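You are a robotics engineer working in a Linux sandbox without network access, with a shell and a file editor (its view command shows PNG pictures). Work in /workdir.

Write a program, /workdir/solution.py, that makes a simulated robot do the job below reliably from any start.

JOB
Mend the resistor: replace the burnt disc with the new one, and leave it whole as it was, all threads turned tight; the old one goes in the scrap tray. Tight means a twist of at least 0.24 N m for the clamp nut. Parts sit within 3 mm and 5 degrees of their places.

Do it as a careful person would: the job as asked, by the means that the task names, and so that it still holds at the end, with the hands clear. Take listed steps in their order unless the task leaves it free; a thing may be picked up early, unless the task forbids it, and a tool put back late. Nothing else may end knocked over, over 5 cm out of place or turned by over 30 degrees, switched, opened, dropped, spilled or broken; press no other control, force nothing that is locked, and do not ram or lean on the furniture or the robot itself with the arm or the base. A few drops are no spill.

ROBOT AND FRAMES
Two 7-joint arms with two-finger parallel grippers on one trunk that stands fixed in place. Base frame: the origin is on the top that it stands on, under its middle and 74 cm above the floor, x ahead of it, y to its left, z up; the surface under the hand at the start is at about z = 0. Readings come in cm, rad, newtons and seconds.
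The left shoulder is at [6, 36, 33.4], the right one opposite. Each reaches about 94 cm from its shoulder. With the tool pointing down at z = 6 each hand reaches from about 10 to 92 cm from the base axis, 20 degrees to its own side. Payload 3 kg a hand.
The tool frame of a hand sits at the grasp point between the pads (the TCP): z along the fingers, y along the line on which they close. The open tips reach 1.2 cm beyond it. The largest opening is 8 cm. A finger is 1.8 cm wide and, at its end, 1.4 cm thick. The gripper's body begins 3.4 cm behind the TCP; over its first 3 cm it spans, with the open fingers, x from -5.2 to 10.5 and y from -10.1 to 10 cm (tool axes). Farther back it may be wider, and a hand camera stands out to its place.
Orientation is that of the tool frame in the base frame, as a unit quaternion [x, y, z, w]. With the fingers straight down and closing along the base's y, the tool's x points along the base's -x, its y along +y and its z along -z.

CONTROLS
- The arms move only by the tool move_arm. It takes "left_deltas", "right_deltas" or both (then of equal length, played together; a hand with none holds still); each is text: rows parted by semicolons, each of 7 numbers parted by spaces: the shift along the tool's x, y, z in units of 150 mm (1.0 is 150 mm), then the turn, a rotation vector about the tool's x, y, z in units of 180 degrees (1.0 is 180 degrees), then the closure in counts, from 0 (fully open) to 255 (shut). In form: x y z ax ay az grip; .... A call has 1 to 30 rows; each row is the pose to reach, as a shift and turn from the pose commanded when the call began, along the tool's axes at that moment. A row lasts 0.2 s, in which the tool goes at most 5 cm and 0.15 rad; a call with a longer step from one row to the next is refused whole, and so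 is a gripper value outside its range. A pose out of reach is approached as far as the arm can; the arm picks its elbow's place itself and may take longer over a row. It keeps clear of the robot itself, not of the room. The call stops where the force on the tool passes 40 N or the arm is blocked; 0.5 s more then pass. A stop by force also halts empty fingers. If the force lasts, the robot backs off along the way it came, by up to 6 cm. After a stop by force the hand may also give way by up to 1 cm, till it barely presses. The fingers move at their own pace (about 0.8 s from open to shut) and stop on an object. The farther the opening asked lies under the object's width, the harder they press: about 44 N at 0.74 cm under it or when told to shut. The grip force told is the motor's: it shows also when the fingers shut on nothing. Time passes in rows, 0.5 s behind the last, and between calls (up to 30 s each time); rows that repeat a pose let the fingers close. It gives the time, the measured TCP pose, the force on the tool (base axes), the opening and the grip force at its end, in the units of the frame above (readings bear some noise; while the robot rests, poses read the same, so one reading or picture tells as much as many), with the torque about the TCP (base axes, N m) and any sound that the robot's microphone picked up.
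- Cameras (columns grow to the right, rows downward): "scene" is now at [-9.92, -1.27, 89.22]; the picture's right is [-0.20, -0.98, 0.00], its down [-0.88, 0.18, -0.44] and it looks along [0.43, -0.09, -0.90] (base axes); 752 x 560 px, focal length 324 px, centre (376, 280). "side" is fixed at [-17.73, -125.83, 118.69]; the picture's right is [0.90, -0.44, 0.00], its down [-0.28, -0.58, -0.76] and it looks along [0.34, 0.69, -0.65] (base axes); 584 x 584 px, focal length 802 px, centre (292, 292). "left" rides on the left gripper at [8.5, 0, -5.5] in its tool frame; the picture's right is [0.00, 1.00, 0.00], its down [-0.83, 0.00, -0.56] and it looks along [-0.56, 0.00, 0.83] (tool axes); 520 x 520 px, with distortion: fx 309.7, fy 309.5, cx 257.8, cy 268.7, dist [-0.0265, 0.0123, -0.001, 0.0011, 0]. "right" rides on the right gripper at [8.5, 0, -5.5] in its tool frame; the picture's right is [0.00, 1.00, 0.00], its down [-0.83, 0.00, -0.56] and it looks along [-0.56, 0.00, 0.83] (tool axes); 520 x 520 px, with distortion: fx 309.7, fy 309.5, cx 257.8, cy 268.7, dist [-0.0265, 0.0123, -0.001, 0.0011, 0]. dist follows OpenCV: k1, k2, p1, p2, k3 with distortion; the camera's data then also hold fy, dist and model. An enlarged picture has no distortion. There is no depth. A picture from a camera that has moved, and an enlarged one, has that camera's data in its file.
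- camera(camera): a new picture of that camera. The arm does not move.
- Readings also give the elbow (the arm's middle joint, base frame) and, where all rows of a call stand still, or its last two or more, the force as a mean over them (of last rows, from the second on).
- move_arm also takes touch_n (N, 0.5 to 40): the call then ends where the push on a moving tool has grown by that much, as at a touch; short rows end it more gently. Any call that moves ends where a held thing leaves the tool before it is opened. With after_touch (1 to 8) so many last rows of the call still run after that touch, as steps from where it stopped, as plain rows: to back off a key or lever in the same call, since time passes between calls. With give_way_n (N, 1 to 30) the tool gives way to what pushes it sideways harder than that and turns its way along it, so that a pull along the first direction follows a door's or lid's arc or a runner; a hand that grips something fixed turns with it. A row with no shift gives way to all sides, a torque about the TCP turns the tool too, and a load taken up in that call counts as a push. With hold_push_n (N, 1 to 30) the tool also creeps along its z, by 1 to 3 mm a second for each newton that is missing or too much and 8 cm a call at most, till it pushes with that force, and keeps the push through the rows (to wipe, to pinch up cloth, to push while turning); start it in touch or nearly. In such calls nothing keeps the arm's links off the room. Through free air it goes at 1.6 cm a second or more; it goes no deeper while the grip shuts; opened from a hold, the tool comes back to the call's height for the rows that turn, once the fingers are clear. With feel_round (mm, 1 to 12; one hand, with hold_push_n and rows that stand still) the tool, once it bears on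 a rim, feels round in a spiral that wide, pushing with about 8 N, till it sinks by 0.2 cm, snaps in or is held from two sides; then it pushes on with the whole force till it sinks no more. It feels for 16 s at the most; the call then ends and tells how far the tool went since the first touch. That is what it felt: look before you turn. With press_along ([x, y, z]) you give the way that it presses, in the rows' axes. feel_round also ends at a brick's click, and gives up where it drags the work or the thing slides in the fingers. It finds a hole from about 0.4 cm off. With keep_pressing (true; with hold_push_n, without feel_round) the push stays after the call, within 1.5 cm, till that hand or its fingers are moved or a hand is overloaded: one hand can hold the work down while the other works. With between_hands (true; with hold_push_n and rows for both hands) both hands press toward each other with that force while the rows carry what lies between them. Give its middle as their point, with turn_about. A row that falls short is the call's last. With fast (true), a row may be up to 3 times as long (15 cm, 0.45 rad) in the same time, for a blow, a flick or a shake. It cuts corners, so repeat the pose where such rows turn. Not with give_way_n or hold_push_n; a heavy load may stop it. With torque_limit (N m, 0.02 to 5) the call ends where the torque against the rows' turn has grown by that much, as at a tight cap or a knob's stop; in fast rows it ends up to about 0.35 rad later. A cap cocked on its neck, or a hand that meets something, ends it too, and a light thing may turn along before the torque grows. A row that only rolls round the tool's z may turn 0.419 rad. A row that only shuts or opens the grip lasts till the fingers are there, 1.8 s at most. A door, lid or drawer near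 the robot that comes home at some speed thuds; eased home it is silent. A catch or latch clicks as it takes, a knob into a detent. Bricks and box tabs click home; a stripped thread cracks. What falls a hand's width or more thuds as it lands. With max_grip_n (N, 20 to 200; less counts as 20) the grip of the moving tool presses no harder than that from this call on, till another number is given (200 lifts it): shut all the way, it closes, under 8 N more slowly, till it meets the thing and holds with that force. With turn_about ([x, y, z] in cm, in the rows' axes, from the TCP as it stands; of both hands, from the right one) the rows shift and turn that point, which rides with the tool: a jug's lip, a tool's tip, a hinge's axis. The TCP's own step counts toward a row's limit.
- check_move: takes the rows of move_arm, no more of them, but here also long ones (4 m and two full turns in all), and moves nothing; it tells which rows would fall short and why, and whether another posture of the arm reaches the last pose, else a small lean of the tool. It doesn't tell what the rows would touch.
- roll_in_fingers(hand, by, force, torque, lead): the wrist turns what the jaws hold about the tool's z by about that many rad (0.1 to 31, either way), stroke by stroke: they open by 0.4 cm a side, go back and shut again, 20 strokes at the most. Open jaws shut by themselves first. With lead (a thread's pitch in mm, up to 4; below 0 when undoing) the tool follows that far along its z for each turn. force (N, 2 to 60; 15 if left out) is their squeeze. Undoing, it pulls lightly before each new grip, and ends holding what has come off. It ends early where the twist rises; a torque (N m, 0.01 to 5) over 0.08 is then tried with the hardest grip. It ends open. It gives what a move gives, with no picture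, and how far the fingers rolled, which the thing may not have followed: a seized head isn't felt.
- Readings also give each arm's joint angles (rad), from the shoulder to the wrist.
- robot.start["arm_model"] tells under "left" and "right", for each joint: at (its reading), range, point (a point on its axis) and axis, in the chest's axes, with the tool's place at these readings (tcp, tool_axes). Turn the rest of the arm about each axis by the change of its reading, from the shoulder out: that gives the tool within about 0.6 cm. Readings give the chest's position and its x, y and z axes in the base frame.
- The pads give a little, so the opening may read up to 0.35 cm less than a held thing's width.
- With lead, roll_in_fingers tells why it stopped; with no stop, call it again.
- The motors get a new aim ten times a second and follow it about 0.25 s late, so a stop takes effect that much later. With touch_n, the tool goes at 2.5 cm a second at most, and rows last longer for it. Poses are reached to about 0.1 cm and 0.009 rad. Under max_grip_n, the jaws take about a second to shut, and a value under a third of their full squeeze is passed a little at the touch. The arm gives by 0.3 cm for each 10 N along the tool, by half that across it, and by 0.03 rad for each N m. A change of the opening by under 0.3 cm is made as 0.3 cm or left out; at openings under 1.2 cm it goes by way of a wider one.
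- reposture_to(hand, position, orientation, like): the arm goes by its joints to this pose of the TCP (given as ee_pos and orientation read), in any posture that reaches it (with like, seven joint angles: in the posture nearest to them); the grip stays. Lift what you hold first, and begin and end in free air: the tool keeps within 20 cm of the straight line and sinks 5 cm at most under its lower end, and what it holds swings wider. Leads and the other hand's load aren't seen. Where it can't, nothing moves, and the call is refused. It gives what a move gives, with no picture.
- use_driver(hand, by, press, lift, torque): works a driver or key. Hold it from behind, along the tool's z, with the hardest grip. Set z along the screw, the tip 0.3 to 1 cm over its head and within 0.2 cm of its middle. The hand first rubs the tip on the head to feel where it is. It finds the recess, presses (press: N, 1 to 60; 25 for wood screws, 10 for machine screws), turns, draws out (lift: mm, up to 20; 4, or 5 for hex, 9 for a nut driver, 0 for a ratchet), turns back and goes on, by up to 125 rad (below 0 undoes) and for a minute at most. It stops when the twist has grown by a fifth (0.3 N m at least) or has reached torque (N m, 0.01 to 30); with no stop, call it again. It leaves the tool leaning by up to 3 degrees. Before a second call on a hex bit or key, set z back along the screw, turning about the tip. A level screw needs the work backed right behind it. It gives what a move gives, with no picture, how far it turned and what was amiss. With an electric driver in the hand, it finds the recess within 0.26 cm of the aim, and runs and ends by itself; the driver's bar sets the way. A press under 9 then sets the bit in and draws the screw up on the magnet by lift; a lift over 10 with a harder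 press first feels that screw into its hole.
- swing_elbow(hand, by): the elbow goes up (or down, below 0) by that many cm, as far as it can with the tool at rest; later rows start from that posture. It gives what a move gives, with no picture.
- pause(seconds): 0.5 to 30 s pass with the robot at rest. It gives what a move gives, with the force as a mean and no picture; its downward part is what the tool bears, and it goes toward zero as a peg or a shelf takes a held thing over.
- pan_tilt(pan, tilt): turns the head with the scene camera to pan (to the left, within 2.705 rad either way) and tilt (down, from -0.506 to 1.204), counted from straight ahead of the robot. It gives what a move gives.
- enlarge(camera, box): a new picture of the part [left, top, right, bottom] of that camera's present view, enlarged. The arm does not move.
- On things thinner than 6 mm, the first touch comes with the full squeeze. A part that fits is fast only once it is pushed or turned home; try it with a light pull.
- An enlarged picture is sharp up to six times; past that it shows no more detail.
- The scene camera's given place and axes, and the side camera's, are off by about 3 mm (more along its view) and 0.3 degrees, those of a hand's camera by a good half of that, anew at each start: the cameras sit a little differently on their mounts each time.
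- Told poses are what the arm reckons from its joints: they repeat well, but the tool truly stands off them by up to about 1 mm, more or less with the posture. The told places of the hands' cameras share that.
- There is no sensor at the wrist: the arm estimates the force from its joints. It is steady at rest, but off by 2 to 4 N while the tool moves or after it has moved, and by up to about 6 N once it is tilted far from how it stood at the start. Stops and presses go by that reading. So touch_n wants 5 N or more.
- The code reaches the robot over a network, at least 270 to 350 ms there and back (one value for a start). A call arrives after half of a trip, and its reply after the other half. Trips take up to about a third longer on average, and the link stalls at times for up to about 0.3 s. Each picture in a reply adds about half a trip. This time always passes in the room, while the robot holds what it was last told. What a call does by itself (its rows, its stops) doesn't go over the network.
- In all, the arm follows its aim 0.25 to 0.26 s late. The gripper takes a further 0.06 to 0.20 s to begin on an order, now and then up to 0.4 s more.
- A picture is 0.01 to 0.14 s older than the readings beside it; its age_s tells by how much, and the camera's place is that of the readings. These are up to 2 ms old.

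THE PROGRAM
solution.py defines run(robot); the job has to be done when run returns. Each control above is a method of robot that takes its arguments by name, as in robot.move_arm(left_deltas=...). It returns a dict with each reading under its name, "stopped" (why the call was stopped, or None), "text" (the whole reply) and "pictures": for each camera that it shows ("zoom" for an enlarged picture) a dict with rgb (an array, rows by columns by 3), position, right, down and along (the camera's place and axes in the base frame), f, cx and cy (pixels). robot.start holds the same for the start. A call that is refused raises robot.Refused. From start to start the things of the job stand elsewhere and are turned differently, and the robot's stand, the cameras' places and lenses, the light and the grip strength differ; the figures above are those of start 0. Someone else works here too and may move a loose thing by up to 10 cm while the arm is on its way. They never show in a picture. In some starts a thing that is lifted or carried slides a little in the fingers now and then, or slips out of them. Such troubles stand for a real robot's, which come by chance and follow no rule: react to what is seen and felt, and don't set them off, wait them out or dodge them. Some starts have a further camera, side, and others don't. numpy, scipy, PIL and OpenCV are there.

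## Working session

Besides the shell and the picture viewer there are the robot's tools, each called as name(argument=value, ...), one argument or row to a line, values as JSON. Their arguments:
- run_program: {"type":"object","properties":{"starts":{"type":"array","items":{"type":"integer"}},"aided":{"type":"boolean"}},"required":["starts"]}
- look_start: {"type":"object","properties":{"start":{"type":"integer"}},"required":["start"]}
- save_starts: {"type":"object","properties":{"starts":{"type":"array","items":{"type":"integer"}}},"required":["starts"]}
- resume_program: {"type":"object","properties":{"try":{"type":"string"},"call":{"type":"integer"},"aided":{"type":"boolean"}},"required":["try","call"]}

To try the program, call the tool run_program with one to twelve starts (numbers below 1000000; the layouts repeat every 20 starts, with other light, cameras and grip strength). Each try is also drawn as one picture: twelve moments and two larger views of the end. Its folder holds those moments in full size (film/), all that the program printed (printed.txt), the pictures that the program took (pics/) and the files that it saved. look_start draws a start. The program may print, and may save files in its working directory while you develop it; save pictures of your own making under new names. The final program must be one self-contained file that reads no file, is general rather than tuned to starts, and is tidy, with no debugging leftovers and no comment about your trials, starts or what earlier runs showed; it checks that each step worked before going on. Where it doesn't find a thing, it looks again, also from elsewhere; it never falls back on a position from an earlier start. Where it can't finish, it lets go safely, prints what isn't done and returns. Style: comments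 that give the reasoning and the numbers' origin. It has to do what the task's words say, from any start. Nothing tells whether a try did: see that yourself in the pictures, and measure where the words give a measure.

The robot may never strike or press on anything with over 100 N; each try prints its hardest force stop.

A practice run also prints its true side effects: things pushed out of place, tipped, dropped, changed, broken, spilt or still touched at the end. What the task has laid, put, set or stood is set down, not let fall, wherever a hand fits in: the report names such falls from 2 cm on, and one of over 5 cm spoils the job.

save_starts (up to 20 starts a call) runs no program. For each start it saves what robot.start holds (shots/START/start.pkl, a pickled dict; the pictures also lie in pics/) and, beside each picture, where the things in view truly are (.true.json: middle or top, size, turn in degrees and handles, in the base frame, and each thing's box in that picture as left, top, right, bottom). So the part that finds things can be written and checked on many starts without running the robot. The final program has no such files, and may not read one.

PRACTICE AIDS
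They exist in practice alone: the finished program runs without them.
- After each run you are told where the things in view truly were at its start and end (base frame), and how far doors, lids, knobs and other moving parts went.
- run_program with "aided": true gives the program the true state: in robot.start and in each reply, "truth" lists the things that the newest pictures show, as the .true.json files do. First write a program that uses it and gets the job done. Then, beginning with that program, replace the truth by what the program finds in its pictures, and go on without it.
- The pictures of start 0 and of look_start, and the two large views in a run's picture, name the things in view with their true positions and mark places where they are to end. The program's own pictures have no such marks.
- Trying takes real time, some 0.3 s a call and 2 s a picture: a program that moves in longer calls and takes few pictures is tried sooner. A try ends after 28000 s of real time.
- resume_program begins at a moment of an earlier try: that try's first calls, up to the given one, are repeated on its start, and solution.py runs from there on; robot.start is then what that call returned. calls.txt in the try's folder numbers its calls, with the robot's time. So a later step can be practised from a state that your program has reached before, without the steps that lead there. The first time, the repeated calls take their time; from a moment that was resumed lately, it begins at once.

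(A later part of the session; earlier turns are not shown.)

```bash
cd /workdir && cat src/a_head.py src/b_vision.py
```

```text
"""Replace the burnt disc of the pulse resistor.

The nut is undone, the parts above the burnt disc are lifted off the rod and set on the mat, the
burnt disc goes into the scrap tray, and the new disc and the other parts go back in their order.
The head camera finds things to about a centimetre. The hand cameras then measure them to a few
tenths of a millimetre, by fitting each part's known outline to the edges in the picture.

Lengths are in cm, in the base frame. Angles of the tool (yaw, lean) are in degrees.
"""
from dataclasses import dataclass

import cv2
import numpy as np
from scipy.spatial.transform import Rotation

UP = np.array([0.0, 0.0, 1.0])


class Trouble(Exception):
    """A step did not work, and its own retries did not mend that."""


class Slipped(Exception):
    """The carried part is no longer between the fingers."""


# ----------------------------------------------------------------------------------------------
# The things of the job. Sizes are those of the parts, as measured in close-up pictures.
# ----------------------------------------------------------------------------------------------

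@dataclass(frozen=True)
class Kind:
    """A round part. Heights count from its underside."""
    radius: float
    height: float
    drums: tuple     # its solid body, as cylinders (radius, from height, to height)
    rings: tuple     # the circles that show as edges (radius, height)
    face: str        # colour of its flat faces
    side: str        # colour of its rim
    hold: float      # TCP height of an upright hand: the fingertips stay off what lies under it


BORE = 0.55
NUT = Kind(1.66, 1.9, ((1.0, 0.0, 0.5), (1.66, 0.5, 1.9)),      # a 12-sided knob on a collar
           ((1.66, 0.5), (1.66, 1.9), (0.41, 1.9)), "dark", "dark", 1.65)
PLATE = Kind(2.0, 1.2, ((2.0, 0.0, 1.2),), ((2.0, 0.0), (2.0, 1.2), (BORE, 1.2)), "brass", "brass", 1.45)
FIN = Kind(2.72, 1.4, ((2.72, 0.0, 1.4),), ((2.72, 0.0), (2.72, 1.4), (BORE, 1.4)), "grey", "any", 1.45)
DISC_BODY = ((2.2, 0.1, 2.1), (2.1, 0.0, 2.2))                  # its edges are chamfered by 1 mm
DISC_EDGES = ((2.2, 0.1), (2.2, 2.1), (2.1, 2.2), (BORE, 2.2))
DISC = Kind(2.2, 2.2, DISC_BODY, DISC_EDGES, "grey", "blue", 2.15)
BURNT = Kind(2.2, 2.2, DISC_BODY, DISC_EDGES, "dark", "dark", 2.15)

SEAT = 5.0                                            # the stack begins this high, on the insulator
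ROD_TOP = 17.1
ROD = ((0.5, SEAT, 15.3), (0.36, 15.3, ROD_TOP))      # a sleeve, then an M8 stud
STUD_TIP = ((0.4, ROD_TOP - 0.12), (0.3, ROD_TOP))    # the two edges of its chamfer
PITCH = 0.125
FOOT, TRAY, DISH = (10.0, 13.0, 1.0), (12.0, 13.0, 3.0), (12.0, 13.0, 1.6)   # depth, width, height
LEAFLET = (13.5, 42.0, 26.5)                          # an A3 sheet that leans back by its depth
MAT_COLOUR = np.array([70.0, 100.0, 80.0])            # as the cameras show it in plain light


def stack_shape(kinds):
    """The drums and rings of the rod with these parts on it, the lowest first."""
    drums, rings, z = list(ROD), [], SEAT
    for kind in kinds:
        drums += [(r, z + low, z + high) for r, low, high in kind.drums]
        rings += [(r, z + h) for r, h in kind.rings]
        z += kind.height
    return drums, rings


def unit(vector):
    return vector / np.linalg.norm(vector, axis=-1, keepdims=True)


def heading(degrees):
    return np.array([np.cos(np.radians(degrees)), np.sin(np.radians(degrees)), 0.0])


def turned(degrees):
    """The matrix of a turn about the upright."""
    return Rotation.from_rotvec(UP * np.radians(degrees)).as_matrix()


def flat(point):
    return np.array([point[0], point[1], 0.0])


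def grid(reach, step):
    """Level offsets on a square grid, out to this reach."""
    line = np.arange(-round(reach / step), round(reach / step) + 1) * step
    x, y = np.meshgrid(line, line, indexing="ij")
    return np.stack([x.ravel(), y.ravel(), np.zeros(x.size)], axis=1)




def on_mat(points):
    """Which points lie on the working part of the mat: clear of the robot's pole and the edges."""
    x, y = points[..., 0], points[..., 1]
    return (x > -5) & (x < 70) & (np.abs(y) < 58) & (np.hypot(x, y) > 11)
# ----------------------------------------------------------------------------------------------
# Seeing
# ----------------------------------------------------------------------------------------------

def balanced(rgb):
    """The picture with the light's strength and tint taken out, where it shows enough of the mat."""
    rgb = np.asarray(rgb, np.float32)
    greenish = (rgb[..., 1] > 1.15 * rgb[..., 0]) & (rgb[..., 1] > 1.05 * rgb[..., 2])
    if greenish.mean() < 0.1:
        return rgb
    return rgb * (MAT_COLOUR / np.median(rgb[greenish], axis=0)).astype(np.float32)


class View:
    """An enlarged picture (these have no distortion) with its camera."""

    def __init__(self, picture, shift=0.0):
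        self.rgb = balanced(picture["rgb"])
        self.eye = np.asarray(picture["position"], float) + shift
        self.axes = np.array([picture["right"], picture["down"], picture["along"]], float)
        self.f = picture["f"]
        self.centre = np.array([picture["cx"], picture["cy"]]) - 0.5
        self.size = np.array(self.rgb.shape[1::-1])
        self._blurred = {}

    def pixels(self, points):
        local = (points - self.eye) @ self.axes.T
        return self.centre + self.f * local[..., :2] / np.maximum(local[..., 2:], 0.1)

    def scale(self, point):
        """Pixels per cm at this point."""
        return self.f / max((point - self.eye) @ self.axes[2], 1.0)

    def shows(self, pixels):
        return np.all((pixels >= 2) & (pixels <= self.size - 3), axis=-1)

    def box_round(self, point, radius):
        """The part of this picture to enlarge; beyond six times there is no more detail."""
        half = self.size * np.clip(radius * self.scale(point) / self.size[1], 1 / 12, 1 / 2)
        middle = np.clip(self.pixels(point), half, self.size - half)
        return np.rint(np.r_[middle - half, middle + half]).astype(int).tolist()

    def read(self, image, pixels):
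        column, row = np.moveaxis(np.clip(np.rint(pixels), 0, self.size - 1).astype(int), -1, 0)
        return image[row, column]

    def tones(self, blur):
        """The blurred logarithm of the colours: its steps are the same in dim and bright light."""
        blur = round(max(blur, 1.0) * 2) / 2
        if blur not in self._blurred:
            self._blurred[blur] = cv2.GaussianBlur(np.log(self.rgb + 15), (0, 0), blur)
        return self._blurred[blur], blur


def has_colour(rgb, name):
    """Colour classes by channel ratios, which shadows leave nearly unchanged."""
    r, g, b = np.moveaxis(np.asarray(rgb, float) + 4, -1, 0)
    top, low = np.maximum(np.maximum(r, g), b), np.minimum(np.minimum(r, g), b)
    mat = (g > 1.22 * r) & (g > 1.02 * b)
    return {"mat": mat,
            "red": r > 2.0 * g,
            "blue": (b > 1.3 * r) & (b > 1.02 * g),
            "brass": (r > 1.6 * b) & (g > 1.35 * b) & (r < 2.0 * g) & ~mat,
            "grey": (top < 1.45 * low) & (top > 75) & ~mat,
            "white": (top < 1.4 * low) & (low > 120),
            "dark": (top < 92) & ~mat,
            "any": top > 0}[name]


def frame_about(axis):
    """A rotation matrix whose third column is this axis."""
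    first = unit(np.cross(np.eye(3)[np.argmin(np.abs(axis))], axis))
    return np.stack([first, np.cross(axis, first), axis], axis=1)


def in_sight(points, eye, drums):
    """Which points no drum hides from the eye; all in the drums' own frame."""
    ray = eye - points
    rise = np.where(np.abs(ray[:, 2]) < 1e-6, 1e-6, ray[:, 2])
    nearest = -np.sum(points[:, :2] * ray[:, :2], 1) / (np.sum(ray[:, :2] ** 2, 1) + 1e-9)
    seen = np.ones(len(points), bool)
    for radius, low, high in drums:
        # The drum is shrunk by 0.2 mm, so that it does not hide the points on its own skin.
        ends = np.sort([(low + 0.02 - points[:, 2]) / rise, (high - 0.02 - points[:, 2]) / rise], 0)
        first, last = np.maximum(ends[0], 0), np.minimum(ends[1], 1)
        closest = points[:, :2] + np.clip(nearest, first, last)[:, None] * ray[:, :2]
        seen &= (first >= last) | (np.hypot(*closest.T) > radius - 0.02)
    return seen


def outline(shape, base, axis, eye, spacing=0.15):
    """Points and tangents along those edges of a round body that the eye can see."""
    drums, rings = shape
    frame = frame_about(axis)
    eye = (eye - base) @ frame
    points, tangents = [], []
    for radius, z in rings:
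        a = np.linspace(0, 2 * np.pi, int(2 * np.pi * max(radius, 0.9) / spacing), endpoint=False)
        points.append(np.stack([radius * np.cos(a), radius * np.sin(a), np.full_like(a, z)], 1))
        tangents.append(np.stack([-np.sin(a), np.cos(a), np.zeros_like(a)], 1))
    away, bearing = np.hypot(eye[0], eye[1]), np.arctan2(eye[1], eye[0])
    steepness = away / np.linalg.norm(eye - UP * rings[-1][1])
    for radius, low, high in drums:
        if away > radius + 1 and radius > 1:
            z = np.arange(low + 0.2, high - 0.15, spacing / steepness)
            for a in bearing + np.array([-1, 1]) * np.arccos(radius / away):
                points.append(np.outer(z, UP) + radius * np.array([np.cos(a), np.sin(a), 0]))
                tangents.append(np.tile(UP, (len(z), 1)))
    points, tangents = np.vstack(points), np.vstack(tangents)
    seen = in_sight(points, eye, drums)
    return base + points[seen] @ frame.T, tangents[seen] @ frame.T


def across_edge(view, points, tangents):
    along = unit(view.pixels(points + 0.01 * tangents) - view.pixels(points) + 1e-9)
    return np.stack([-along[:, 1], along[:, 0]], axis=1)


def edge_scores(view, shape, base, axis, offsets, step):
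    """For each offset of the body, how well the picture's edges run along its outline (0 to 1)."""
    points, tangents = outline(shape, base, axis, view.eye, spacing=0.3)
    tones, blur = view.tones(0.6 * step * view.scale(points.mean(0)))
    pixels = view.pixels(points + offsets[:, None])

    def step_along(direction):
        ahead, behind = (view.read(tones, pixels + s * blur * direction) for s in (1, -1))
        return np.linalg.norm(ahead - behind, axis=-1)

    # Busy print has steps in all directions; a true edge has none along itself.
    normal = across_edge(view, points, tangents)
    contrast = np.maximum(step_along(normal) - step_along(normal[:, ::-1] * [1, -1]), 0)
    shown = view.shows(pixels)
    return np.sum(shown * contrast / (contrast + 0.15), 1) / np.maximum(shown.sum(1), len(points) / 2)


def nearest_edges(view, pixels, normal, window):
    """How many pixels along each normal the likeliest edge lies, and whether there is one."""
    tones, blur = view.tones(window / 6)
    ticks = np.arange(-int(window) - 2, int(window) + 3)
    line = (pixels[:, None] + ticks[:, None] * normal[:, None]).astype(np.float32)
    profile = cv2.remap(tones, line, None, cv2.INTER_LINEAR, borderMode=cv2.BORDER_REPLICATE)
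    slope = np.linalg.norm(np.gradient(profile, axis=1), axis=-1) * (blur + 1)
    before, here, after = slope[:, :-2], slope[:, 1:-1], slope[:, 2:]
    merit = (here >= before) * (here > after) * (here > 0.04) * here / (here + 0.1)
    merit = merit * np.exp(-(ticks[1:-1] / window) ** 2)
    pick = np.arange(len(pixels)), merit.argmax(1)
    bend = before[pick] - 2 * here[pick] + after[pick] - 1e-9
    return ticks[1:-1][pick[1]] + 0.5 * (before[pick] - after[pick]) / bend, merit[pick] > 0


@dataclass
class Fit:
    base: np.ndarray      # middle of the underside
    axis: np.ndarray
    share: float          # of the outline that has an edge on it


def refine(view, shape, base, axis, height_doubt, hinge=None):
    """Draw the outline onto the picture's edges: robust least squares in a narrowing window.

    The body may shift freely in the level plane, by about height_doubt upward, and, where a hinge
    direction is given, tip about that.
    """
    start, tipped, top = base, 0.0, shape[1][-1][1]
    for window_cm in (0.25, 0.18, 0.12, 0.09, 0.06, 0.05, 0.04):
        points, tangents = outline(shape, base, axis, view.eye)
        shown = view.shows(view.pixels(points))
        if shown.sum() < 40:
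            return Fit(base, axis, 0.0)
        points, tangents = points[shown], tangents[shown]
        pivot, pixels = base + top * axis, view.pixels(points)
        scale = view.scale(pivot)
        window = max(window_cm * scale, 2.0)
        normal = across_edge(view, points, tangents)
        miss, found = nearest_edges(view, pixels, normal, window)
        motions = [*np.eye(3), np.zeros(3) if hinge is None else np.cross(hinge, points - pivot)]
        rates = np.stack([np.sum((view.pixels(points + 0.01 * m) - pixels) * normal, 1) / 0.01
                          for m in motions], axis=1)
        # Neighbouring edge points err together, so each counts as if it were 1 mm uncertain.
        prior = (0.1 * scale / np.array([5.0, 5.0, height_doubt, 0.15])) ** 2
        so_far, change = np.r_[base - start, tipped], np.zeros(4)
        for _ in range(4):
            weight = found / (1 + (3 * (miss - rates @ change) / window) ** 2) ** 2
            change = np.linalg.solve((rates.T * weight) @ rates + np.diag(prior),
                                     (rates.T * weight) @ miss - prior * so_far)
        if hinge is not None:
            axis, tipped = Rotation.from_rotvec(hinge * change[3]).apply(axis), tipped + change[3]
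        base = pivot + change[:3] - top * axis
    on_edge = found & (np.abs(miss - rates @ change) < max(0.04 * scale, 1.0))
    return Fit(base, axis, on_edge.mean())


def colour_share(view, kind, fit):
    """The share of a fitted part's visible skin that has the colours of its kind."""
    frame = frame_about(fit.axis)
    eye = (view.eye - fit.base) @ frame
    circle = np.array([heading(a) for a in range(0, 360, 10)])
    face = 0.7 * kind.radius * circle + UP * (kind.height if eye[2] > 0 else 0)
    side = kind.radius * circle + UP * (kind.height - 0.6)
    side = side[np.sum(unit(eye - side) * circle, 1) > 0.2]
    shares = [has_colour(view.read(view.rgb, view.pixels(fit.base + skin @ frame.T)), name).mean()
              for skin, name in ((face, kind.face), (side, kind.side)) if len(skin) > 3]
    return min(shares)


def fit_near(view, shape, base, reach, height_doubt=0.1, axis=UP):
    """The best fits of a body within reach of this place, the likeliest first."""
    step = 0.3
    tiles = grid(max(reach - 2, 0), 5.0)      # the outline changes little within one tile
    offsets = grid(min(reach, 2.4), step)
    peaks = []
    for tile in base + tiles:
        if view.shows(view.pixels(tile + axis * shape[1][-1][1])):
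            scores = edge_scores(view, shape, tile, axis, offsets, step)
            for _ in range(2):
                best = offsets[scores.argmax()]
                peaks.append((scores.max(), tile + best))
                scores = scores * (np.linalg.norm(offsets - best, axis=1) > 1.5 * step)
    peaks.sort(key=lambda peak: -peak[0])
    fits = [refine(view, shape, place, axis, height_doubt) for _, place in peaks[:3 + int(reach / 2)]]
    if fits and height_doubt > 0.1:
        # Nearer or farther along the line of sight, the outline can catch on the wrong edges.
        best = max(fits, key=lambda fit: fit.share).base
        sight = unit(best + axis * shape[1][-1][1] - view.eye)
        fits += [refine(view, shape, best + sight * by, axis, height_doubt)
                 for by in (-0.6, -0.3, 0.3, 0.6)]
    return sorted(fits, key=lambda fit: -fit.share)




def rectangle(depth, width, z):
    """Points round a level rectangle."""
    ticks = np.linspace(-0.5, 0.5, 6)
    border = [(a, b) for a in ticks for b in ticks if max(abs(a), abs(b)) == 0.5]
    return np.array([(a * depth, b * width, z) for a, b in border])


def box_marks(size, colour):
    """Its colour just inside a box's outline, and mat just outside."""
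    depth, width, height = size
    inside = [rectangle(depth - inset, width - inset, height / 2) for inset in (1.4, 4.0)]
    return (np.vstack(inside), colour), (rectangle(depth + 2, width + 2, height / 2), "mat")


def leaflet_marks():
    """Paper on the leaning sheet, and mat before its foot and beside its lower half."""
    depth, width, height = LEAFLET

    def on_sheet(ups, acrosses):
        return [((u - 0.5) * depth, a * width, u * height) for u in ups for a in acrosses]

    across = np.linspace(-0.48, 0.48, 9)
    before = [(-depth / 2 - 1.0, a * width, 0) for a in across]
    return ((np.array(on_sheet((0.03, 0.25, 0.5, 0.95), across)), "white"),
            (np.array(before + on_sheet((0.05, 0.15, 0.25, 0.35), (-0.525, 0.525))), "mat"))


def match_marks(view, marks, near, reach):
    """Where on the mat, and how turned, the marks best meet their colours; and how well (0 to 1)."""
    layers = [cv2.GaussianBlur(has_colour(view.rgb, name).astype(np.float32), (0, 0),
                               0.4 * view.scale(near)) for _, name in marks]
    yaw, turn = 0.0, 90.0
    for step, turn_step in ((1.5, 10.0), (0.5, 3.0), (0.2, 1.0)):
        places, yaws = near + grid(reach, step), yaw + np.arange(-turn, turn + 0.1, turn_step)
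        places = places[on_mat(places)]
        scores = np.ones((len(yaws), len(places)))
        for score, angle in zip(scores, yaws):
            for (points, _), layer in zip(marks, layers):
                pixels = view.pixels(places[:, None] + points @ turned(angle).T)
                score *= np.mean(view.read(layer, pixels) * view.shows(pixels), axis=1)
        row, column = np.unravel_index(scores.argmax(), scores.shape)
        near, yaw, reach, turn = places[column], yaws[row], 1.5 * step, turn_step
    return near, yaw, scores.max()
```

```bash
cd /workdir && cat src/c_plan.py src/d_arm.py
```

```text
# ----------------------------------------------------------------------------------------------
# Planning: from which side the hand comes
# ----------------------------------------------------------------------------------------------

TRAVEL = 22.5      # TCP height on the way: a held disc then passes 2.8 cm over the nut


@dataclass(frozen=True)
class Pose:
    """At lean 0 the fingers point down; with lean the hand tips toward its yaw, camera uppermost."""
    point: np.ndarray
    yaw: float
    lean: float = 0.0

    @property
    def axes(self):
        return Rotation.from_euler("ZY", [self.yaw, 180 + self.lean], degrees=True).as_matrix()

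    def at(self, point):
        return Pose(point, self.yaw, self.lean)

    def at_height(self, z):
        return self.at(flat(self.point) + z * UP)

    def toward(self, other, share):
        return Pose(self.point + share * (other.point - self.point),
                    self.yaw + share * (other.yaw - self.yaw),
                    self.lean + share * (other.lean - self.lean))


def route(start, goal):
    """The corners of the way to a pose: up, across over everything on the mat, and down."""
    return [pose.at_height(max(pose.point[2], TRAVEL)) for pose in (start, goal)] + [goal]


@dataclass
class Solid:
    """An upright box or round post that the hand has to keep clear of."""
    centre: np.ndarray        # of its underside
    yaw: float
    size: tuple               # depth, width, height
    radius: float = 0.0       # added on all sides: a post is a box of no depth and width
    hollow: bool = False      # only its walls count

    def level_gap(self, points):
        beyond = np.abs((points - self.centre) @ turned(self.yaw))[..., :2] - np.array(self.size[:2]) / 2
        return np.linalg.norm(np.maximum(beyond, 0), axis=-1) + np.minimum(beyond.max(-1), 0) - self.radius

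    def gap(self, points):
        level = self.level_gap(points)
        if self.hollow:
            level = np.abs(level + 0.2) - 0.2
        half = self.size[2] / 2
        beyond = np.stack([level, np.abs(points[..., 2] - self.centre[2] - half) - half], axis=-1)
        return np.linalg.norm(np.maximum(beyond, 0), axis=-1) + np.minimum(beyond.max(-1), 0)


def post(centre, radius, height):
    return Solid(np.asarray(centre, float), 0.0, (0.0, 0.0, height), radius)


def leaflet_solids(centre, yaw):
    """The leaning sheet as a flight of steps with a margin; its stand ends 6 cm behind its top."""
    depth, width, height = LEAFLET
    return [Solid(centre + heading(yaw) * (3 + low * depth / 2) + UP * low * height, yaw,
                  ((1 - low) * depth + 6, width, height / 8), radius=1.5)
            for low in np.arange(8) / 8]


def hand_balls(opening):
    """The hand as balls (x, y, z, radius) in the tool frame, from its given sizes and pictures."""
    fingers = [(0, side * (opening / 2 + out), z, radius)
               for side in (-1, 1) for out, z, radius in ((0.7, 0.2, 1.0), (1.2, -2.0, 1.4))]
    palm = [(x, y, -4.6, 1.2) for x in (-1, 1) for y in np.linspace(-9, 9, 9)]
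    body = [(0, y, -8.5, 3.2) for y in np.linspace(-7, 7, 5)]
    camera = [(8.8, 0, -6.2, 2.3), (5.5, 0, -9.0, 2.0)]
    wrist = [(0, 0, z, 4.6) for z in (-13, -17, -21, -25)]
    return np.array(fingers + palm + body + camera + wrist, float)


class Linkage:
    """The arm's joints, worked out for many postures at once."""

    def __init__(self, start, side):
        self.model = {key: np.array(value, float) for key, value in start["arm_model"][side].items()}
        self.chest = np.array(start["chest position"], float), np.array(start["chest axes"], float).T

    def forward(self, angles):
        """The TCP, the tool's axes, and each joint's point and axis."""
        shift, turn = (np.repeat([part], len(angles), axis=0) for part in self.chest)
        joints, axes = [], []
        for point, axis, change in zip(self.model["point"], unit(self.model["axis"]),
                                       (angles - self.model["at"]).T):
            joints.append(shift + turn @ point)
            axes.append(turn @ axis)
            turn = turn @ Rotation.from_rotvec(np.outer(change, axis)).as_matrix()
            shift = joints[-1] - turn @ point
        return (shift + turn @ self.model["tcp"], turn @ self.model["tool_axes"].T,
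                np.stack(joints, axis=1), np.stack(axes, axis=1))

    def leeway(self, angles):
        """How far each joint is from its nearer stop, in rad."""
        low, high = self.model["range"].T
        return np.minimum(angles - low, high - angles)

    def reach(self, angles, points, tools):
        """Damped least squares toward these poses; gives the angles and the miss in cm."""
        lever = 30.0      # cm per rad, to weigh turns against shifts
        low, high = self.model["range"].T
        for _ in range(12):
            tcp, tool, joints, axes = self.forward(angles)
            twist = Rotation.from_matrix(tools @ tool.transpose(0, 2, 1)).as_rotvec()
            error = np.hstack([(points - tcp) / lever, twist])[..., None]
            rates = np.dstack([np.cross(axes, tcp[:, None] - joints) / lever, axes]).transpose(0, 2, 1)
            inverse = np.linalg.solve(rates @ rates.transpose(0, 2, 1) + 1e-3 * np.eye(6),
                                      rates).transpose(0, 2, 1)
            # The spare freedom goes to keeping off the stops and keeping the elbow up.
            wish = 0.2 * np.sign(low + high - 2 * angles) * np.exp(-4 * self.leeway(angles))
            wish[:, 2] -= 0.05 * angles[:, 2]
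            change = wish + (inverse @ (error - rates @ wish[..., None]))[..., 0]
            change /= np.maximum(np.abs(change).max(axis=1, keepdims=True) / 0.2, 1)
            angles = np.clip(angles + change, low, high)
        return angles, lever * np.linalg.norm(error[..., 0], axis=1)

    def rehearse(self, angles, ways, opening, solids):
        """For each way (a list of poses): the least gap to any solid, and the least leeway."""
        angles = np.tile(angles, (len(ways), 1))
        balls = hand_balls(opening)
        # The forearm is 12 cm thick, and the arm may put it 2 cm from where it is reckoned here.
        radii = np.r_[balls[:, 3], np.full(3, 8.0)]
        gap, leeway = np.full((2, len(ways)), np.inf)
        for poses in zip(*ways):
            points = np.array([pose.point for pose in poses])
            tools = np.array([pose.axes for pose in poses])
            angles, miss = self.reach(angles, points, tools)
            elbow, wrist = self.forward(angles)[2][:, (3, 5)].transpose(1, 0, 2)
            forearm = np.stack([wrist + share * (elbow - wrist) for share in (0, 0.25, 0.5)], axis=1)
            centres = np.hstack([points[:, None] + balls[:, :3] @ tools.transpose(0, 2, 1), forearm])
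            gaps = [(solid.gap(centres) - radii).min(axis=1) for solid in solids]
            gap = np.min([gap, forearm[..., 2].min(axis=1) - radii[-1], *gaps], axis=0)
            leeway = np.minimum(leeway, np.where(miss < 1.0, self.leeway(angles).min(axis=1), -1))
        return gap, leeway


# ----------------------------------------------------------------------------------------------
# Moving
# ----------------------------------------------------------------------------------------------

ROW_SHIFT, ROW_TURN, ROW_ROLL = 4.5, 0.135, 0.4     # cm and rad: a little under the limits of a row
CALL_ROWS = 23                                      # keeps the turn of one call under 180 degrees
TOUCH = 6.0                                         # N: above the 2 to 4 N by which the reading errs


class Arm:
    """One arm with its gripper and hand camera."""

    def __init__(self, robot, side):
        self.robot, self.side, self.reply = robot, side, robot.start
        self.linkage = Linkage(robot.start, side)
        self.first_view = View(robot.start["pictures"][side])
        self.first_point, self.first_axes = self.point, self.axes
        self.camera_error = np.zeros(3)      # in the tool frame: by this it sees things out of place
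        self.opening = float(self.reading("gripper_width"))
        self.held_width = 0.0

    def reading(self, name):
        return np.array(self.reply[f"{self.side}_{name}"], float)

    @property
    def point(self):
        return self.reading("ee_pos")

    @property
    def axes(self):
        return Rotation.from_quat(self.reading("orientation")).as_matrix()

    def bearing(self, point):
        """The direction from the shoulder to a point, in degrees."""
        x, y, _ = point - self.linkage.model["point"][0]
        return np.degrees(np.arctan2(y, x))

    @property
    def pose(self):
        """The measured pose. Its yaw counts on past 180 degrees: the last joint tells how far."""
        model, (_, across, along) = self.linkage.model, self.axes.T
        wrist = self.reading("joint angles")[6] * (model["axis"][6] @ model["tool_axes"][2])
        roughly = self.bearing(self.point) - np.degrees(wrist)
        yaw = roughly + (np.degrees(np.arctan2(-across[0], across[1])) - roughly + 180) % 360 - 180
        return Pose(self.point, yaw, np.degrees(np.arctan2(-along @ heading(yaw), -along[2])))

    def play(self, rows, **options):
        """Run rows (shift in cm, turn in rad); True unless an asked touch or twist ended them."""
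        closure = round(255 * (1 - self.opening / 8))
        text = "; ".join(" ".join(f"{n:.5f}" for n in (*np.divide(shift, 15), *np.divide(turn, np.pi)))
                         + f" {closure}" for shift, turn in rows)
        self.reply = self.robot.move_arm(**{f"{self.side}_deltas": text}, **options)
        if self.reading("gripper_width") < self.held_width - 1.0:
            self.held_width = 0.0
            raise Slipped
        if self.reply["stopped"] and not options:
            raise Trouble(f"the arm was stopped ({self.reply['stopped']})")
        return not self.reply["stopped"]

    def follow(self, poses, **options):
        point, axes = self.point, self.axes
        return self.play([((pose.point - point) @ axes, Rotation.from_matrix(axes.T @ pose.axes).as_rotvec())
                          for pose in poses], **options)

    def move(self, *goals, step=ROW_SHIFT, **options):
        """Go straight through these poses; True unless an asked touch ended the move."""
        goals = list(goals)
        while goals:
            poses = [self.pose]
            while goals and len(poses) <= CALL_ROWS:
                last, goal, room = poses[-1], goals[0], CALL_ROWS + 1 - len(poses)
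                turn = np.radians(np.hypot(goal.yaw - last.yaw, goal.lean - last.lean))
                count = int(max(np.linalg.norm(goal.point - last.point) / step, turn / ROW_TURN)) + 1
                poses += [last.toward(goal, (row + 1) / count) for row in range(min(count, room))]
                if count <= room:
                    goals.pop(0)
            if not self.follow(poses[1:], **options):
                return False
            if not options and np.linalg.norm(self.point - poses[-1].point) > 1.0:
                raise Trouble("the arm fell short of a pose")
        return True

    def travel(self, goal):
        self.move(*route(self.pose, goal))

    def settle(self, goal):
        """A move misses by up to 1 mm; small further moves take most of that out."""
        self.move(goal)
        for _ in range(2):
            if np.linalg.norm(flat(self.point - goal.point)) > 0.03:
                self.move(goal)

    def roll(self, degrees, **options):
        """Turn about the fingers' own direction; pointing down, above 0 is anticlockwise."""
        angle = np.radians(degrees)
        count = int(abs(angle) / ROW_ROLL) + 1
        rows = [((0, 0, 0), (0, 0, -angle * row / count)) for row in range(count + 1)]
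        return self.play(rows, **options)

    def turn_by_feel(self, by, **options):
        """Screw in by up to this many rad; True if the rising twist ended it. It ends open."""
        self.reply = self.robot.roll_in_fingers(hand=self.side, by=by, force=20, lead=10 * PITCH, **options)
        self.opening, self.held_width = float(self.reading("gripper_width")), 0.0
        return "twist" in (self.reply["stopped"] or "")

    def open(self, width):
        self.opening, self.held_width = min(width, 8.0), 0.0
        self.play([((0, 0, 0), (0, 0, 0))])

    def grip(self, width):
        """Shut the fingers; True if they stop on a thing of this width (the pads give a little)."""
        self.open(0.0)
        if -0.5 < self.reading("gripper_width") - width < 0.2:
            self.held_width = width
        return self.held_width > 0

    def look(self, point, radius):
        """An enlarged picture of what lies within this radius of a point."""
        as_at_first = self.first_point + self.first_axes @ ((point - self.point) @ self.axes)
        reply = self.robot.enlarge(camera=self.side, box=self.first_view.box_round(as_at_first, radius))
        return View(reply["pictures"]["zoom"], -self.axes @ self.camera_error)
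```

```bash
cd /workdir && cat src/e_job.py src/z_dev.py build.sh lg.sh
```

```text
# ----------------------------------------------------------------------------------------------
# The job
# ----------------------------------------------------------------------------------------------

HOME = np.array([36.0, 54.0, 44.0])   # of the left hand, the right one opposite: off the head's view
PALM = 3.4         # from the TCP back to the gripper's body
LEAN = 50.0        # low on the rod the palm would hit its tip; at this lean the rod passes before it
TRAY_LEAN = 40.0   # steeper, so that the palm stays 1 cm over the tray's rim
FLOOR = 0.4        # of the tray and of the dish
GOOD_FIT = 0.7     # true fits have an edge on 0.9 of their outline, false ones on under 0.6

THREAD_TURNS = 6.0 # from where the thread takes to where the nut meets the plate
STROKE = 288.0     # degrees: what the wrist can turn, with 20 to spare at either end
FIRST_TURN = 160.0 # degrees: enough for the thread to hold the nut
BY_FEEL = 110.0    # degrees: more than the count of the turns can be out by
TWIST = 0.42       # N m: well over the 0.24 asked, and under the 0.5 that turns the loose foot along


@dataclass(eq=False)
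class Part:
    name: str
    kind: Kind
    where: str = "rod"           # or "mat" (the dish counts as that), "hand" or "tray"
    base: np.ndarray = None      # middle of its underside, while it lies on the mat
    lean: float = 0.0            # of the hand that can put it on the rod

    @property
    def shape(self):
        return self.kind.drums, self.kind.rings

    def hold(self, yaw, lean):
        """The TCP's place from its underside. A leaning hand keeps 3 mm back, clear of the rod."""
        if lean > LEAN / 2:
            return UP * max(self.kind.height - 0.3, 1.65) + 0.3 * heading(yaw)
        return UP * self.kind.hold


class Job:
    def __init__(self, robot):
        self.robot = robot
        self.arm, self.idle_arm = Arm(robot, "right"), Arm(robot, "left")
        self.head = View(robot.start["pictures"]["scene"])
        self.stack = [Part(name, kind) for name, kind in (      # the order that the leaflet shows
            ("lowest disc", DISC), ("lower fin", FIN), ("middle disc", DISC), ("upper fin", FIN),
            ("top disc", DISC), ("pressure plate", PLATE), ("clamp nut", NUT))]
        self.new_disc = Part("new disc", DISC, "mat", lean=LEAN)
        self.parts = self.stack + [self.new_disc]
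        self.rod = self.foot = self.tray = self.dish = self.leaflet = None

    def mend(self):
        self.idle_arm.travel(Pose(HOME, 0.0))
        self.survey()
        self.new_disc.base = self.dish.centre + FLOOR * UP
        self.calibrate()
        taken_off = []
        while not self.burnt_is_on_top():
            taken_off.append(self.stack[-1])
            self.bring(self.stack[-1], "mat")
        self.bring(self.stack[-1], "tray")
        for part in [self.new_disc] + taken_off[::-1]:
            self.bring(part, "rod")
        self.go_home()

    def bring(self, part, goal):
        """Get a part to its goal, also where it slips away or has to be gripped anew."""
        deliver = {"mat": self.park, "tray": self.scrap, "rod": self.mount}[goal]
        for _ in range(8):
            try:
                if self.lift_off(part) if part.where == "rod" else self.pick_up(part):
                    deliver(part)
            except Slipped:
                print(f"The {part.name} slipped out of the fingers.")
                self.search(part)
            if part.where == goal:
                return
        raise Trouble(f"the {part.name} did not get to the {goal}")

    # ---- Knowing where things are ----

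    def go_home(self):
        self.arm.travel(Pose(HOME * [1, -1, 1], 0.0))

    def head_look(self, point, radius):
        reply = self.robot.enlarge(camera="scene", box=self.head.box_round(point, radius))
        return View(reply["pictures"]["zoom"])

    def survey(self):
        """Find the resistor, the tray, the dish and the leaflet with the head camera."""
        self.go_home()
        middle = np.array([35.0, 0.0, 0.0])
        view = self.head_look(middle, 48.0)
        found = []
        for name, marks in (("resistor", box_marks(FOOT, "dark")), ("tray", box_marks(TRAY, "red")),
                            ("dish", box_marks(DISH, "white")), ("leaflet", leaflet_marks())):
            centre, yaw, score = match_marks(view, marks, middle, 55.0)
            if score < 0.35:
                raise Trouble(f"the {name} was not found")
            found.append((centre, yaw))
        self.foot = Solid(*found[0], FOOT)
        self.tray = Solid(*found[1], TRAY, hollow=True)
        self.dish = Solid(*found[2], DISH, hollow=True)
        self.leaflet = leaflet_solids(*found[3])
        if self.rod is None or np.linalg.norm(self.rod - self.foot.centre) > 1.5:
            self.rod = self.foot.centre

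    def floor_under(self, point):
        if self.foot.level_gap(point) < 0:
            return FOOT[2]
        return FLOOR if min(self.dish.level_gap(point), self.tray.level_gap(point)) < 0 else 0.0

    def solids(self, but=None):
        """All that the hand could knock against, except the part that it is after."""
        robot = [post((0, 0, 0), 8, 90), post((6, 36, 0), 10, 45), post((6, -36, 0), 10, 45),
                 post(HOME - 2 * UP, 13, 40)]
        lying = [post(part.base, part.kind.radius, part.kind.height) for part in self.parts
                 if part.where == "mat" and part is not but]
        return [post(self.rod, 3.5, 17.5), self.foot, self.tray, self.dish, *self.leaflet, *robot, *lying]

    @property
    def top(self):
        """The height at which the next part will lie on the rod."""
        return SEAT + sum(part.kind.height for part in self.stack)

    def fit_stack(self, reach, height_doubt=0.05):
        """The fit of the stack as it ought to stand now, and the picture; None if it doesn't."""
        view = self.arm.look(self.rod + UP * (self.top - 1), 3.5 + reach)
        shape = stack_shape([part.kind for part in self.stack])
        fits = fit_near(view, shape, self.rod, reach, height_doubt)
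        return (fits[0] if fits and fits[0].share > GOOD_FIT else None), view

    def measure_rod(self):
        """Measure where the rod stands now: its foot is loose, and slides under small forces."""
        fit, view = self.fit_stack(1.0)
        if fit is None:
            raise Trouble("the stack does not look as it should")
        # The rings have 0.5 mm of play, so the stud's own tip tells best where the rod is.
        tip = refine(view, (ROD, STUD_TIP), flat(fit.base), UP, 0.01)
        trusted = tip.share > GOOD_FIT and np.linalg.norm(flat(tip.base - fit.base)) < 0.1
        self.rod = flat(tip.base if trusted and self.stack[-1].kind is not NUT else fit.base)
        return view

    def calibrate(self):
        """See the stack from opposite sides: the camera's error cancels in the mean of the two."""
        seen = []
        for turn, reach in ((90, 2.0), (180, 1.0), (0, 1.0)):
            self.arm.travel(Pose(self.rod + UP * TRAVEL, self.stroke_yaw + turn))
            fit, _ = self.fit_stack(reach, height_doubt=0.3)
            if fit is None:
                raise Trouble("the stack does not look as it should")
            self.rod = flat(fit.base)
            seen.append((fit.base, self.arm.axes))
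        self.rod = flat(seen[1][0] + seen[2][0]) / 2
        self.arm.camera_error = np.mean([(base - self.rod) @ axes for base, axes in seen], axis=0)

    def sight(self, part, near, reach):
        """Where the part lies near this place, by the hand camera; None if it doesn't."""
        near = flat(near) + UP * self.floor_under(near)
        view = self.arm.look(near + UP * part.kind.height / 2, part.kind.radius + reach + 0.5)
        for fit in fit_near(view, part.shape, near, reach):
            if fit.share > GOOD_FIT and colour_share(view, part.kind, fit) > 0.5:
                return fit.base
        return None

    def search(self, part):
        raise Trouble(f"the {part.name} was not found")

    # ---- Choosing poses ----

    def approach(self, part, base, lean, stand_off=0.0, at_rod=False):
        """The best pose that holds the part at this place, and its merit (below 0: none will do)."""
        start = self.arm.pose
        poses, ways = [], []
        for yaw in self.stroke_yaw + np.arange(-15, 315, 15):
            pose = Pose(base + part.hold(yaw, lean), yaw, lean)
            above = pose.at(pose.point + 7 * UP + stand_off * heading(yaw))
            first, second, _ = route(start, above)
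            poses.append(pose)
            ways.append([first.toward(second, k / 8) for k in range(1, 9)]
                        + [second.toward(above, 0.5), above, above.toward(pose, 0.5), pose])
        solids = self.solids(but=part)[at_rod:]
        gap, leeway = self.arm.linkage.rehearse(self.arm.reading("joint angles"), ways,
                                                2 * part.kind.radius + 2, solids)
        # Room beyond 1 cm and 0.5 rad is worth nothing more; then the shortest turn decides.
        merit = np.minimum(np.minimum((gap - 0.2) / 0.8, (leeway - 0.08) / 0.42), 1)
        best = np.argmax(merit - [abs(pose.yaw - start.yaw) / 1000 for pose in poses])
        return poses[best], merit[best]

    def pose_at_rod(self, part, height):
        pose, merit = self.approach(part, self.rod + UP * height, part.lean, at_rod=True)
        if merit < 0:
            raise Trouble("the hand cannot get at the rod")
        return pose

    def free_spot(self, part, lean):
        """A pose that sets the part on bare mat near the resistor, with room all round."""
        spots = self.rod + grid(36.0, 3.0)
        room = np.min([solid.level_gap(spots) for solid in self.solids(but=part)], axis=0)
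        spots = spots[on_mat(spots) & (room > part.kind.radius + 3.5)]
        best = None, 0.0
        for spot in sorted(spots, key=lambda spot: np.linalg.norm(spot - self.rod))[:60]:
            best = max(best, self.approach(part, spot, lean), key=lambda choice: choice[1])
            if best[1] > 0.8:
                break
        if best[0] is None:
            raise Trouble(f"there is no room for the {part.name}")
        return best[0]

    # ---- Taking ----

    def burnt_is_on_top(self):
        """Bring the open hand over the stack's top part, and tell whether that is the burnt disc."""
        if not self.stack:
            raise Trouble("no disc is burnt")
        part = self.stack[-1]
        if part.kind is not DISC:
            return False
        view = self.hover_over_top()
        fit = Fit(self.rod + UP * (self.top - DISC.height), UP, 1.0)
        if colour_share(view, BURNT, fit) > colour_share(view, DISC, fit):
            part.name, part.kind = "burnt disc", BURNT
        return part.kind is BURNT

    def hover_over_top(self):
        part = self.stack[-1]
        seat = self.top - part.kind.height
        part.lean = 0.0 if seat + part.kind.hold + PALM > ROD_TOP + 0.5 else LEAN
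        self.arm.opening = 2 * part.kind.radius + 2
        pose = self.pose_at_rod(part, seat).at_height(TRAVEL)
        if np.linalg.norm(pose.point - self.arm.point) > 0.5 or abs(pose.lean - self.arm.pose.lean) > 2:
            self.arm.travel(pose)
        return self.measure_rod()

    def close_on(self, part, pose):
        """Come down round a part and grip it; where that fails, open and go up again."""
        above = pose.at(pose.point + UP * (part.kind.height + 0.3))
        self.arm.move(above)
        if self.arm.move(pose, touch_n=TOUCH) and self.arm.grip(2 * part.kind.radius):
            return True
        self.arm.open(2 * part.kind.radius + 2)
        self.arm.move(above.at(above.point + 4 * UP))
        return False

    def lift_off(self, part):
        """Take the top part off the rod."""
        seat = self.top - part.kind.height
        if part.kind is NUT:
            self.undo(part, seat)
        else:
            self.hover_over_top()
            yaw = self.arm.pose.yaw
            if not self.close_on(part, Pose(self.rod + UP * seat + part.hold(yaw, part.lean), yaw, part.lean)):
                return False
        self.stack.pop()
        part.where = "hand"
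        # Slowly and by feel, so that a ring that jams does not lift the resistor with it.
        clear = self.arm.pose.at_height(ROD_TOP + 0.5 + part.hold(0.0, part.lean)[2])
        for _ in range(4):
            if self.arm.move(clear, touch_n=TOUCH + 2):
                return True
        raise Trouble(f"the {part.name} sticks on the rod")

    def pick_up(self, part):
        """Take a part from where it lies. It may have been moved, so look first."""
        pose, merit = self.approach(part, part.base, part.lean)
        if merit < 0:
            raise Trouble(f"the hand cannot get at the {part.name}")
        self.arm.opening = 2 * part.kind.radius + 2
        self.arm.travel(pose.at(pose.point + 7 * UP))
        base = self.sight(part, part.base, 2.0)
        if base is None:
            self.search(part)
            return False
        pose, part.base = pose.at(base + part.hold(pose.yaw, pose.lean)), base
        if not self.close_on(part, pose):
            return False
        part.where = "hand"
        return True

    # ---- Putting ----

    def set_down(self, part, pose):
        """Lower the part till it touches, let go, and see that it lies there."""
        self.arm.move(pose.at(pose.point - 0.8 * UP), step=0.3, touch_n=TOUCH)
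        self.arm.open(2 * part.kind.radius + 1.2)
        self.arm.move(pose.at(pose.point + 7 * UP))
        self.note_place(part, self.sight(part, pose.point, 1.5))

    def note_place(self, part, base):
        if base is None:
            return self.search(part)
        part.base = base
        part.where = "tray" if part.kind is BURNT and self.tray.level_gap(base) < 0 else "mat"

    def park(self, part):
        pose = self.free_spot(part, self.arm.pose.lean)
        self.arm.travel(pose.at(pose.point + 1.5 * UP))
        self.set_down(part, pose)

    def scrap(self, part):
        """Lay the burnt disc in the tray. The disc hides what is under it, so look from 9 cm back."""
        for _ in range(3):
            pose, merit = self.approach(part, self.tray.centre + UP * (FLOOR + 0.4), TRAY_LEAN, 9.0)
            if merit < 0:
                raise Trouble("the hand cannot get at the tray")
            self.arm.travel(pose.at(pose.point + 12 * UP + 9 * heading(pose.yaw)))
            view = self.arm.look(self.tray.centre, 14.0)
            centre, yaw, score = match_marks(view, box_marks(TRAY, "red"), self.tray.centre, 4.0)
            shift = centre - self.tray.centre
            if score > 0.5 and np.linalg.norm(shift) < 2.5:
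                self.tray.centre, self.tray.yaw = centre, yaw
                pose = pose.at(pose.point + shift)
                self.arm.move(pose.at(pose.point + 6 * UP), pose.at(pose.point + 3.5 * UP))
                return self.set_down(part, pose)
            self.survey()
        raise Trouble("the tray does not stay in its place")

    def measure_grip(self, part):
        """The held part's underside in the tool frame, and the lean that makes it level."""
        pose, axes = self.arm.pose, self.arm.axes
        base = pose.point - part.hold(pose.yaw, pose.lean)
        view = self.arm.look(base + UP * part.kind.height / 2, part.kind.radius + 1.3)
        level = fit_near(view, part.shape, base, 0.6, height_doubt=0.3)[0]
        tipped = refine(view, part.shape, level.base, UP, 0.3, hinge=axes[:, 1])
        fit = tipped if tipped.share > level.share + 0.05 else level
        tilt = np.degrees(np.arcsin(fit.axis @ heading(pose.yaw)))
        if fit.share < GOOD_FIT or abs(tilt) > 4 or np.linalg.norm(fit.base - base) > 0.4:
            return None
        return (fit.base - pose.point) @ axes, pose.lean - tilt

    def mount(self, part):
        """Put the held part on the rod. One camera measures both, so its errors cancel."""
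        pose = self.pose_at_rod(part, self.top)
        if part.kind is NUT:
            pose = Pose(pose.point, self.stroke_yaw + STROKE)
        # From this far back the camera sees the stack past the held part.
        stand_off = 8.0 if part.lean else 2.0
        self.arm.travel(pose.at(self.rod + UP * TRAVEL + stand_off * heading(pose.yaw)))
        grip = self.measure_grip(part)
        if grip is None:
            print(f"The {part.name} has slid in the fingers; setting it down to take it anew.")
            return self.park(part)
        self.measure_rod()

        def with_underside_at(height, turn=0.0):
            level = Pose(self.rod, pose.yaw + turn, grip[1])
            return level.at(self.rod + UP * height - level.axes @ grip[0])

        self.arm.move(with_underside_at(ROD_TOP + 2.5))
        self.arm.settle(with_underside_at(ROD_TOP + 0.4))
        if part.kind is NUT:
            seated = self.start_thread(with_underside_at)
        else:
            self.arm.move(with_underside_at(self.top - 0.03), touch_n=TOUCH + 2)
            seated = self.arm.point[2] - with_underside_at(self.top).point[2] < 0.2
        if not seated:
            print(f"The {part.name} did not go down the rod; trying again.")
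            self.arm.move(self.arm.pose.at_height(TRAVEL), touch_n=2 * TOUCH)
            return self.park(part)
        self.arm.open(2 * part.kind.radius + 1.2)
        self.stack.append(part)
        part.where = "rod"
        if part.kind is NUT:
            self.tighten(part)
        self.arm.move(self.arm.pose.at_height(TRAVEL))
        self.measure_rod()

    # ---- The nut ----

    @property
    def stroke_yaw(self):
        """Where an undoing stroke begins, so that it lies midway in the wrist's range."""
        return self.arm.bearing(self.rod) - 106

    def over_nut(self, underside, yaw):
        return Pose(self.rod + UP * (underside + NUT.hold), yaw)

    def holds_fast(self):
        """Try the nut with a light pull; the resistor weighs more than that."""
        pose = self.arm.pose
        return not self.arm.move(pose.at(pose.point + 0.6 * UP), step=0.1, touch_n=TOUCH + 1)

    def undo(self, nut, seat):
        """Unscrew the nut stroke by stroke, and end holding it."""
        self.arm.opening = 2 * NUT.radius + 1.2
        self.arm.travel(self.over_nut(seat + 3.0, self.stroke_yaw))
        turns = 0.0
        for stroke in range(14):
            self.arm.settle(self.over_nut(seat + PITCH * min(turns, THREAD_TURNS), self.stroke_yaw))
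            if not self.arm.grip(2 * NUT.radius):
                raise Trouble("the fingers did not find the nut")
            loosening = 0.0
            if stroke == 0:
                # Pressing down keeps the loose foot from turning along while the nut is tight.
                loosening = 45.0
                self.arm.roll(loosening, hold_push_n=12)
            self.arm.roll(STROKE - loosening)
            turns += STROKE / 360
            if turns > THREAD_TURNS and not self.holds_fast():
                return
            self.arm.opening, self.arm.held_width = 2 * NUT.radius + 0.9, 0.0
            self.arm.roll(-STROKE)
        raise Trouble("the nut does not come off")

    def start_thread(self, with_underside_at):
        """Set the nut on the stud and give it a first turn; True if the thread then holds it."""
        taking = self.top + THREAD_TURNS * PITCH
        self.arm.move(with_underside_at(taking - 0.4), step=0.2, touch_n=TOUCH)
        if self.arm.point[2] - with_underside_at(taking).point[2] > 0.25:
            return False
        # About the rod's axis, not the hand's: the nut may sit a little off the middle.
        self.arm.move(*[with_underside_at(taking, turn) for turn in np.linspace(0, -FIRST_TURN, 23)[1:]],
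                      hold_push_n=5)
        return self.holds_fast()

    def tighten(self, nut):
        """Quick strokes bring the nut near the plate; the last part is turned by feel."""
        seat = self.top - NUT.height
        left, free, start = 360 * THREAD_TURNS - FIRST_TURN, True, self.stroke_yaw + STROKE
        while True:
            self.arm.opening, self.arm.held_width = 2 * NUT.radius + 0.9, 0.0
            self.arm.roll(start - self.arm.pose.yaw)
            self.arm.settle(self.over_nut(seat + PITCH * left / 360, start))
            if left < BY_FEEL + 60 or not free:
                break
            if not self.arm.grip(2 * NUT.radius):
                raise Trouble("the fingers did not find the nut")
            free = self.arm.roll(-min(STROKE, left - BY_FEEL), torque_limit=0.45)
            left -= start - self.arm.pose.yaw
        for _ in range(4):
            self.arm.turn_by_feel(2 * np.pi)
            if self.arm.turn_by_feel(0.75, torque=TWIST):
                return
        raise Trouble("the nut did not come tight")


def run(robot):
    job = Job(robot)
    try:
        job.mend()
        print("The resistor is mended, and the burnt disc is in the scrap tray.")
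    except (Trouble, robot.Refused) as trouble:
        print(f"Not done: {trouble}.")


# ---- development logging (not in the final program) ----
import pickle, time, traceback, os
from PIL import Image
np.set_printoptions(precision=2, suppress=True, linewidth=200)
_LOG = []
_N = {"call": 0, "t": 0.0, "truth": None, "pic": 0}
def log(*a):
    with open("log.txt", "a") as f: print(*a, file=f)
class _Proxy:
    def __init__(s, robot): s._r = robot; s.start = robot.start; s.Refused = robot.Refused
    def __getattr__(s, name):
        fn = getattr(s._r, name)
        def call(**kw):
            r = fn(**kw); _N["call"] += 1
            if "t" in r: _N["t"] = r["t"]
            short = {k: (v if not k.endswith("deltas") else "%d rows" % (v.count(";") + 1)) for k, v in kw.items()}
            h = "left" if "left_deltas" in kw else "right"
            extra = [l for l in r["text"].split("\n") if not l.startswith(("left", "right", "chest", "head", "t:", "stopped"))]
            if h + "_ee_pos" in r:
                log("  #%d %.1f %s %s p%s F%s Tz %s w%s j%s %s %s" % (_N["call"], _N["t"], name, short, r[h + "_ee_pos"], r[h + "_force"], r[h + "_ft_torque"][2], r[h + "_gripper_width"], np.array(r[h + "_joint angles"]), r["stopped"] or "", extra or ""))
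            else:
                log("  #%d %s %s" % (_N["call"], name, short))
            if r.get("truth"):
                log("     truth", "; ".join("%s %s %s t%s" % (t["name"], t.get("centre"), t.get("yaw"), t.get("tilt")) for t in r["truth"] if "centre" in t and t["name"] != "leaflet"))
            if r.get("pictures", {}).get("zoom"):
                pickle.dump(dict(pic=r["pictures"]["zoom"], truth=r.get("truth")), open("p%03d.pkl" % _N["call"], "wb"))
            return r
        return call
def _trace(cls, names):
    for n in names:
        def wrap(fn, n=n):
            def inner(self, *a, **k):
                if n == "bring":
                    st = {k: v for k, v in self.__dict__.items() if k not in ("robot", "arm", "idle_arm", "head")}
                    print("#%d t=%.0f bring %s -> %s" % (_N["call"], _N["t"], a[0].name, a[1]))
                log("%s(%s)" % (n, ", ".join(getattr(x, "name", None) or (str(x) if not callable(x) else "fn") for x in a)))
                out = fn(self, *a, **k)
                if n in ("calibrate",): log("   rod", self.rod.round(3).tolist(), "camera error", self.arm.camera_error.round(3).tolist())
                elif n == "measure_rod": log("   rod", self.rod.round(3).tolist())
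                elif n == "survey": log("   ", self.foot, self.tray, self.dish, self.leaflet[0])
                elif n == "fit_stack": log("   ->", out[0])
                elif out is not None and not isinstance(out, View): log("   %s ->" % n, out)
                return out
            return inner
        if hasattr(cls, n): setattr(cls, n, wrap(getattr(cls, n)))
_trace(Job, "bring survey calibrate measure_rod fit_stack sight search pose_at_rod free_spot burnt_is_on_top close_on lift_off pick_up set_down park scrap measure_grip mount holds_fast undo start_thread tighten".split())
_refine = refine
def refine(view, shape, *a, **k):
    out = _refine(view, shape, *a, **k)
    if shape[1] is STUD_TIP or k.get("hinge") is not None: log("     refine", out.base.round(3).tolist(), out.axis.round(3).tolist(), round(out.share, 2))
    return out
_fit_near = fit_near
def fit_near(view, shape, *a, **k):
    out = _fit_near(view, shape, *a, **k)
    log("     fits", [(f.base.round(3).tolist(), round(f.share, 2)) for f in out[:2]])
    return out
_run = run
def run(robot):
    try: _run(_Proxy(robot))
    except Exception: print(traceback.format_exc()[-1500:])
    print("end #%d t=%.0f" % (_N["call"], _N["t"]))
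#!/bin/bash
cd /workdir
cat src/a_head.py src/b_vision.py src/c_plan.py src/d_arm.py src/e_job.py > solution.py
[ "$1" = dev ] && cat src/z_dev.py >> solution.py
python3 -c "import ast;ast.parse(open('/workdir/solution.py').read())" && wc -l solution.py
#!/bin/bash
# usage: lg.sh run from to
grep -v "^     truth" runs/$1*/log.txt | sed -E "s/'right_deltas': //; s/move_arm //; s/ the force on the tool changed.*/ TOUCH/; s/array//g" | cut -c1-${4:-200} | sed -n "${2:-1},${3:-9999}p"
```

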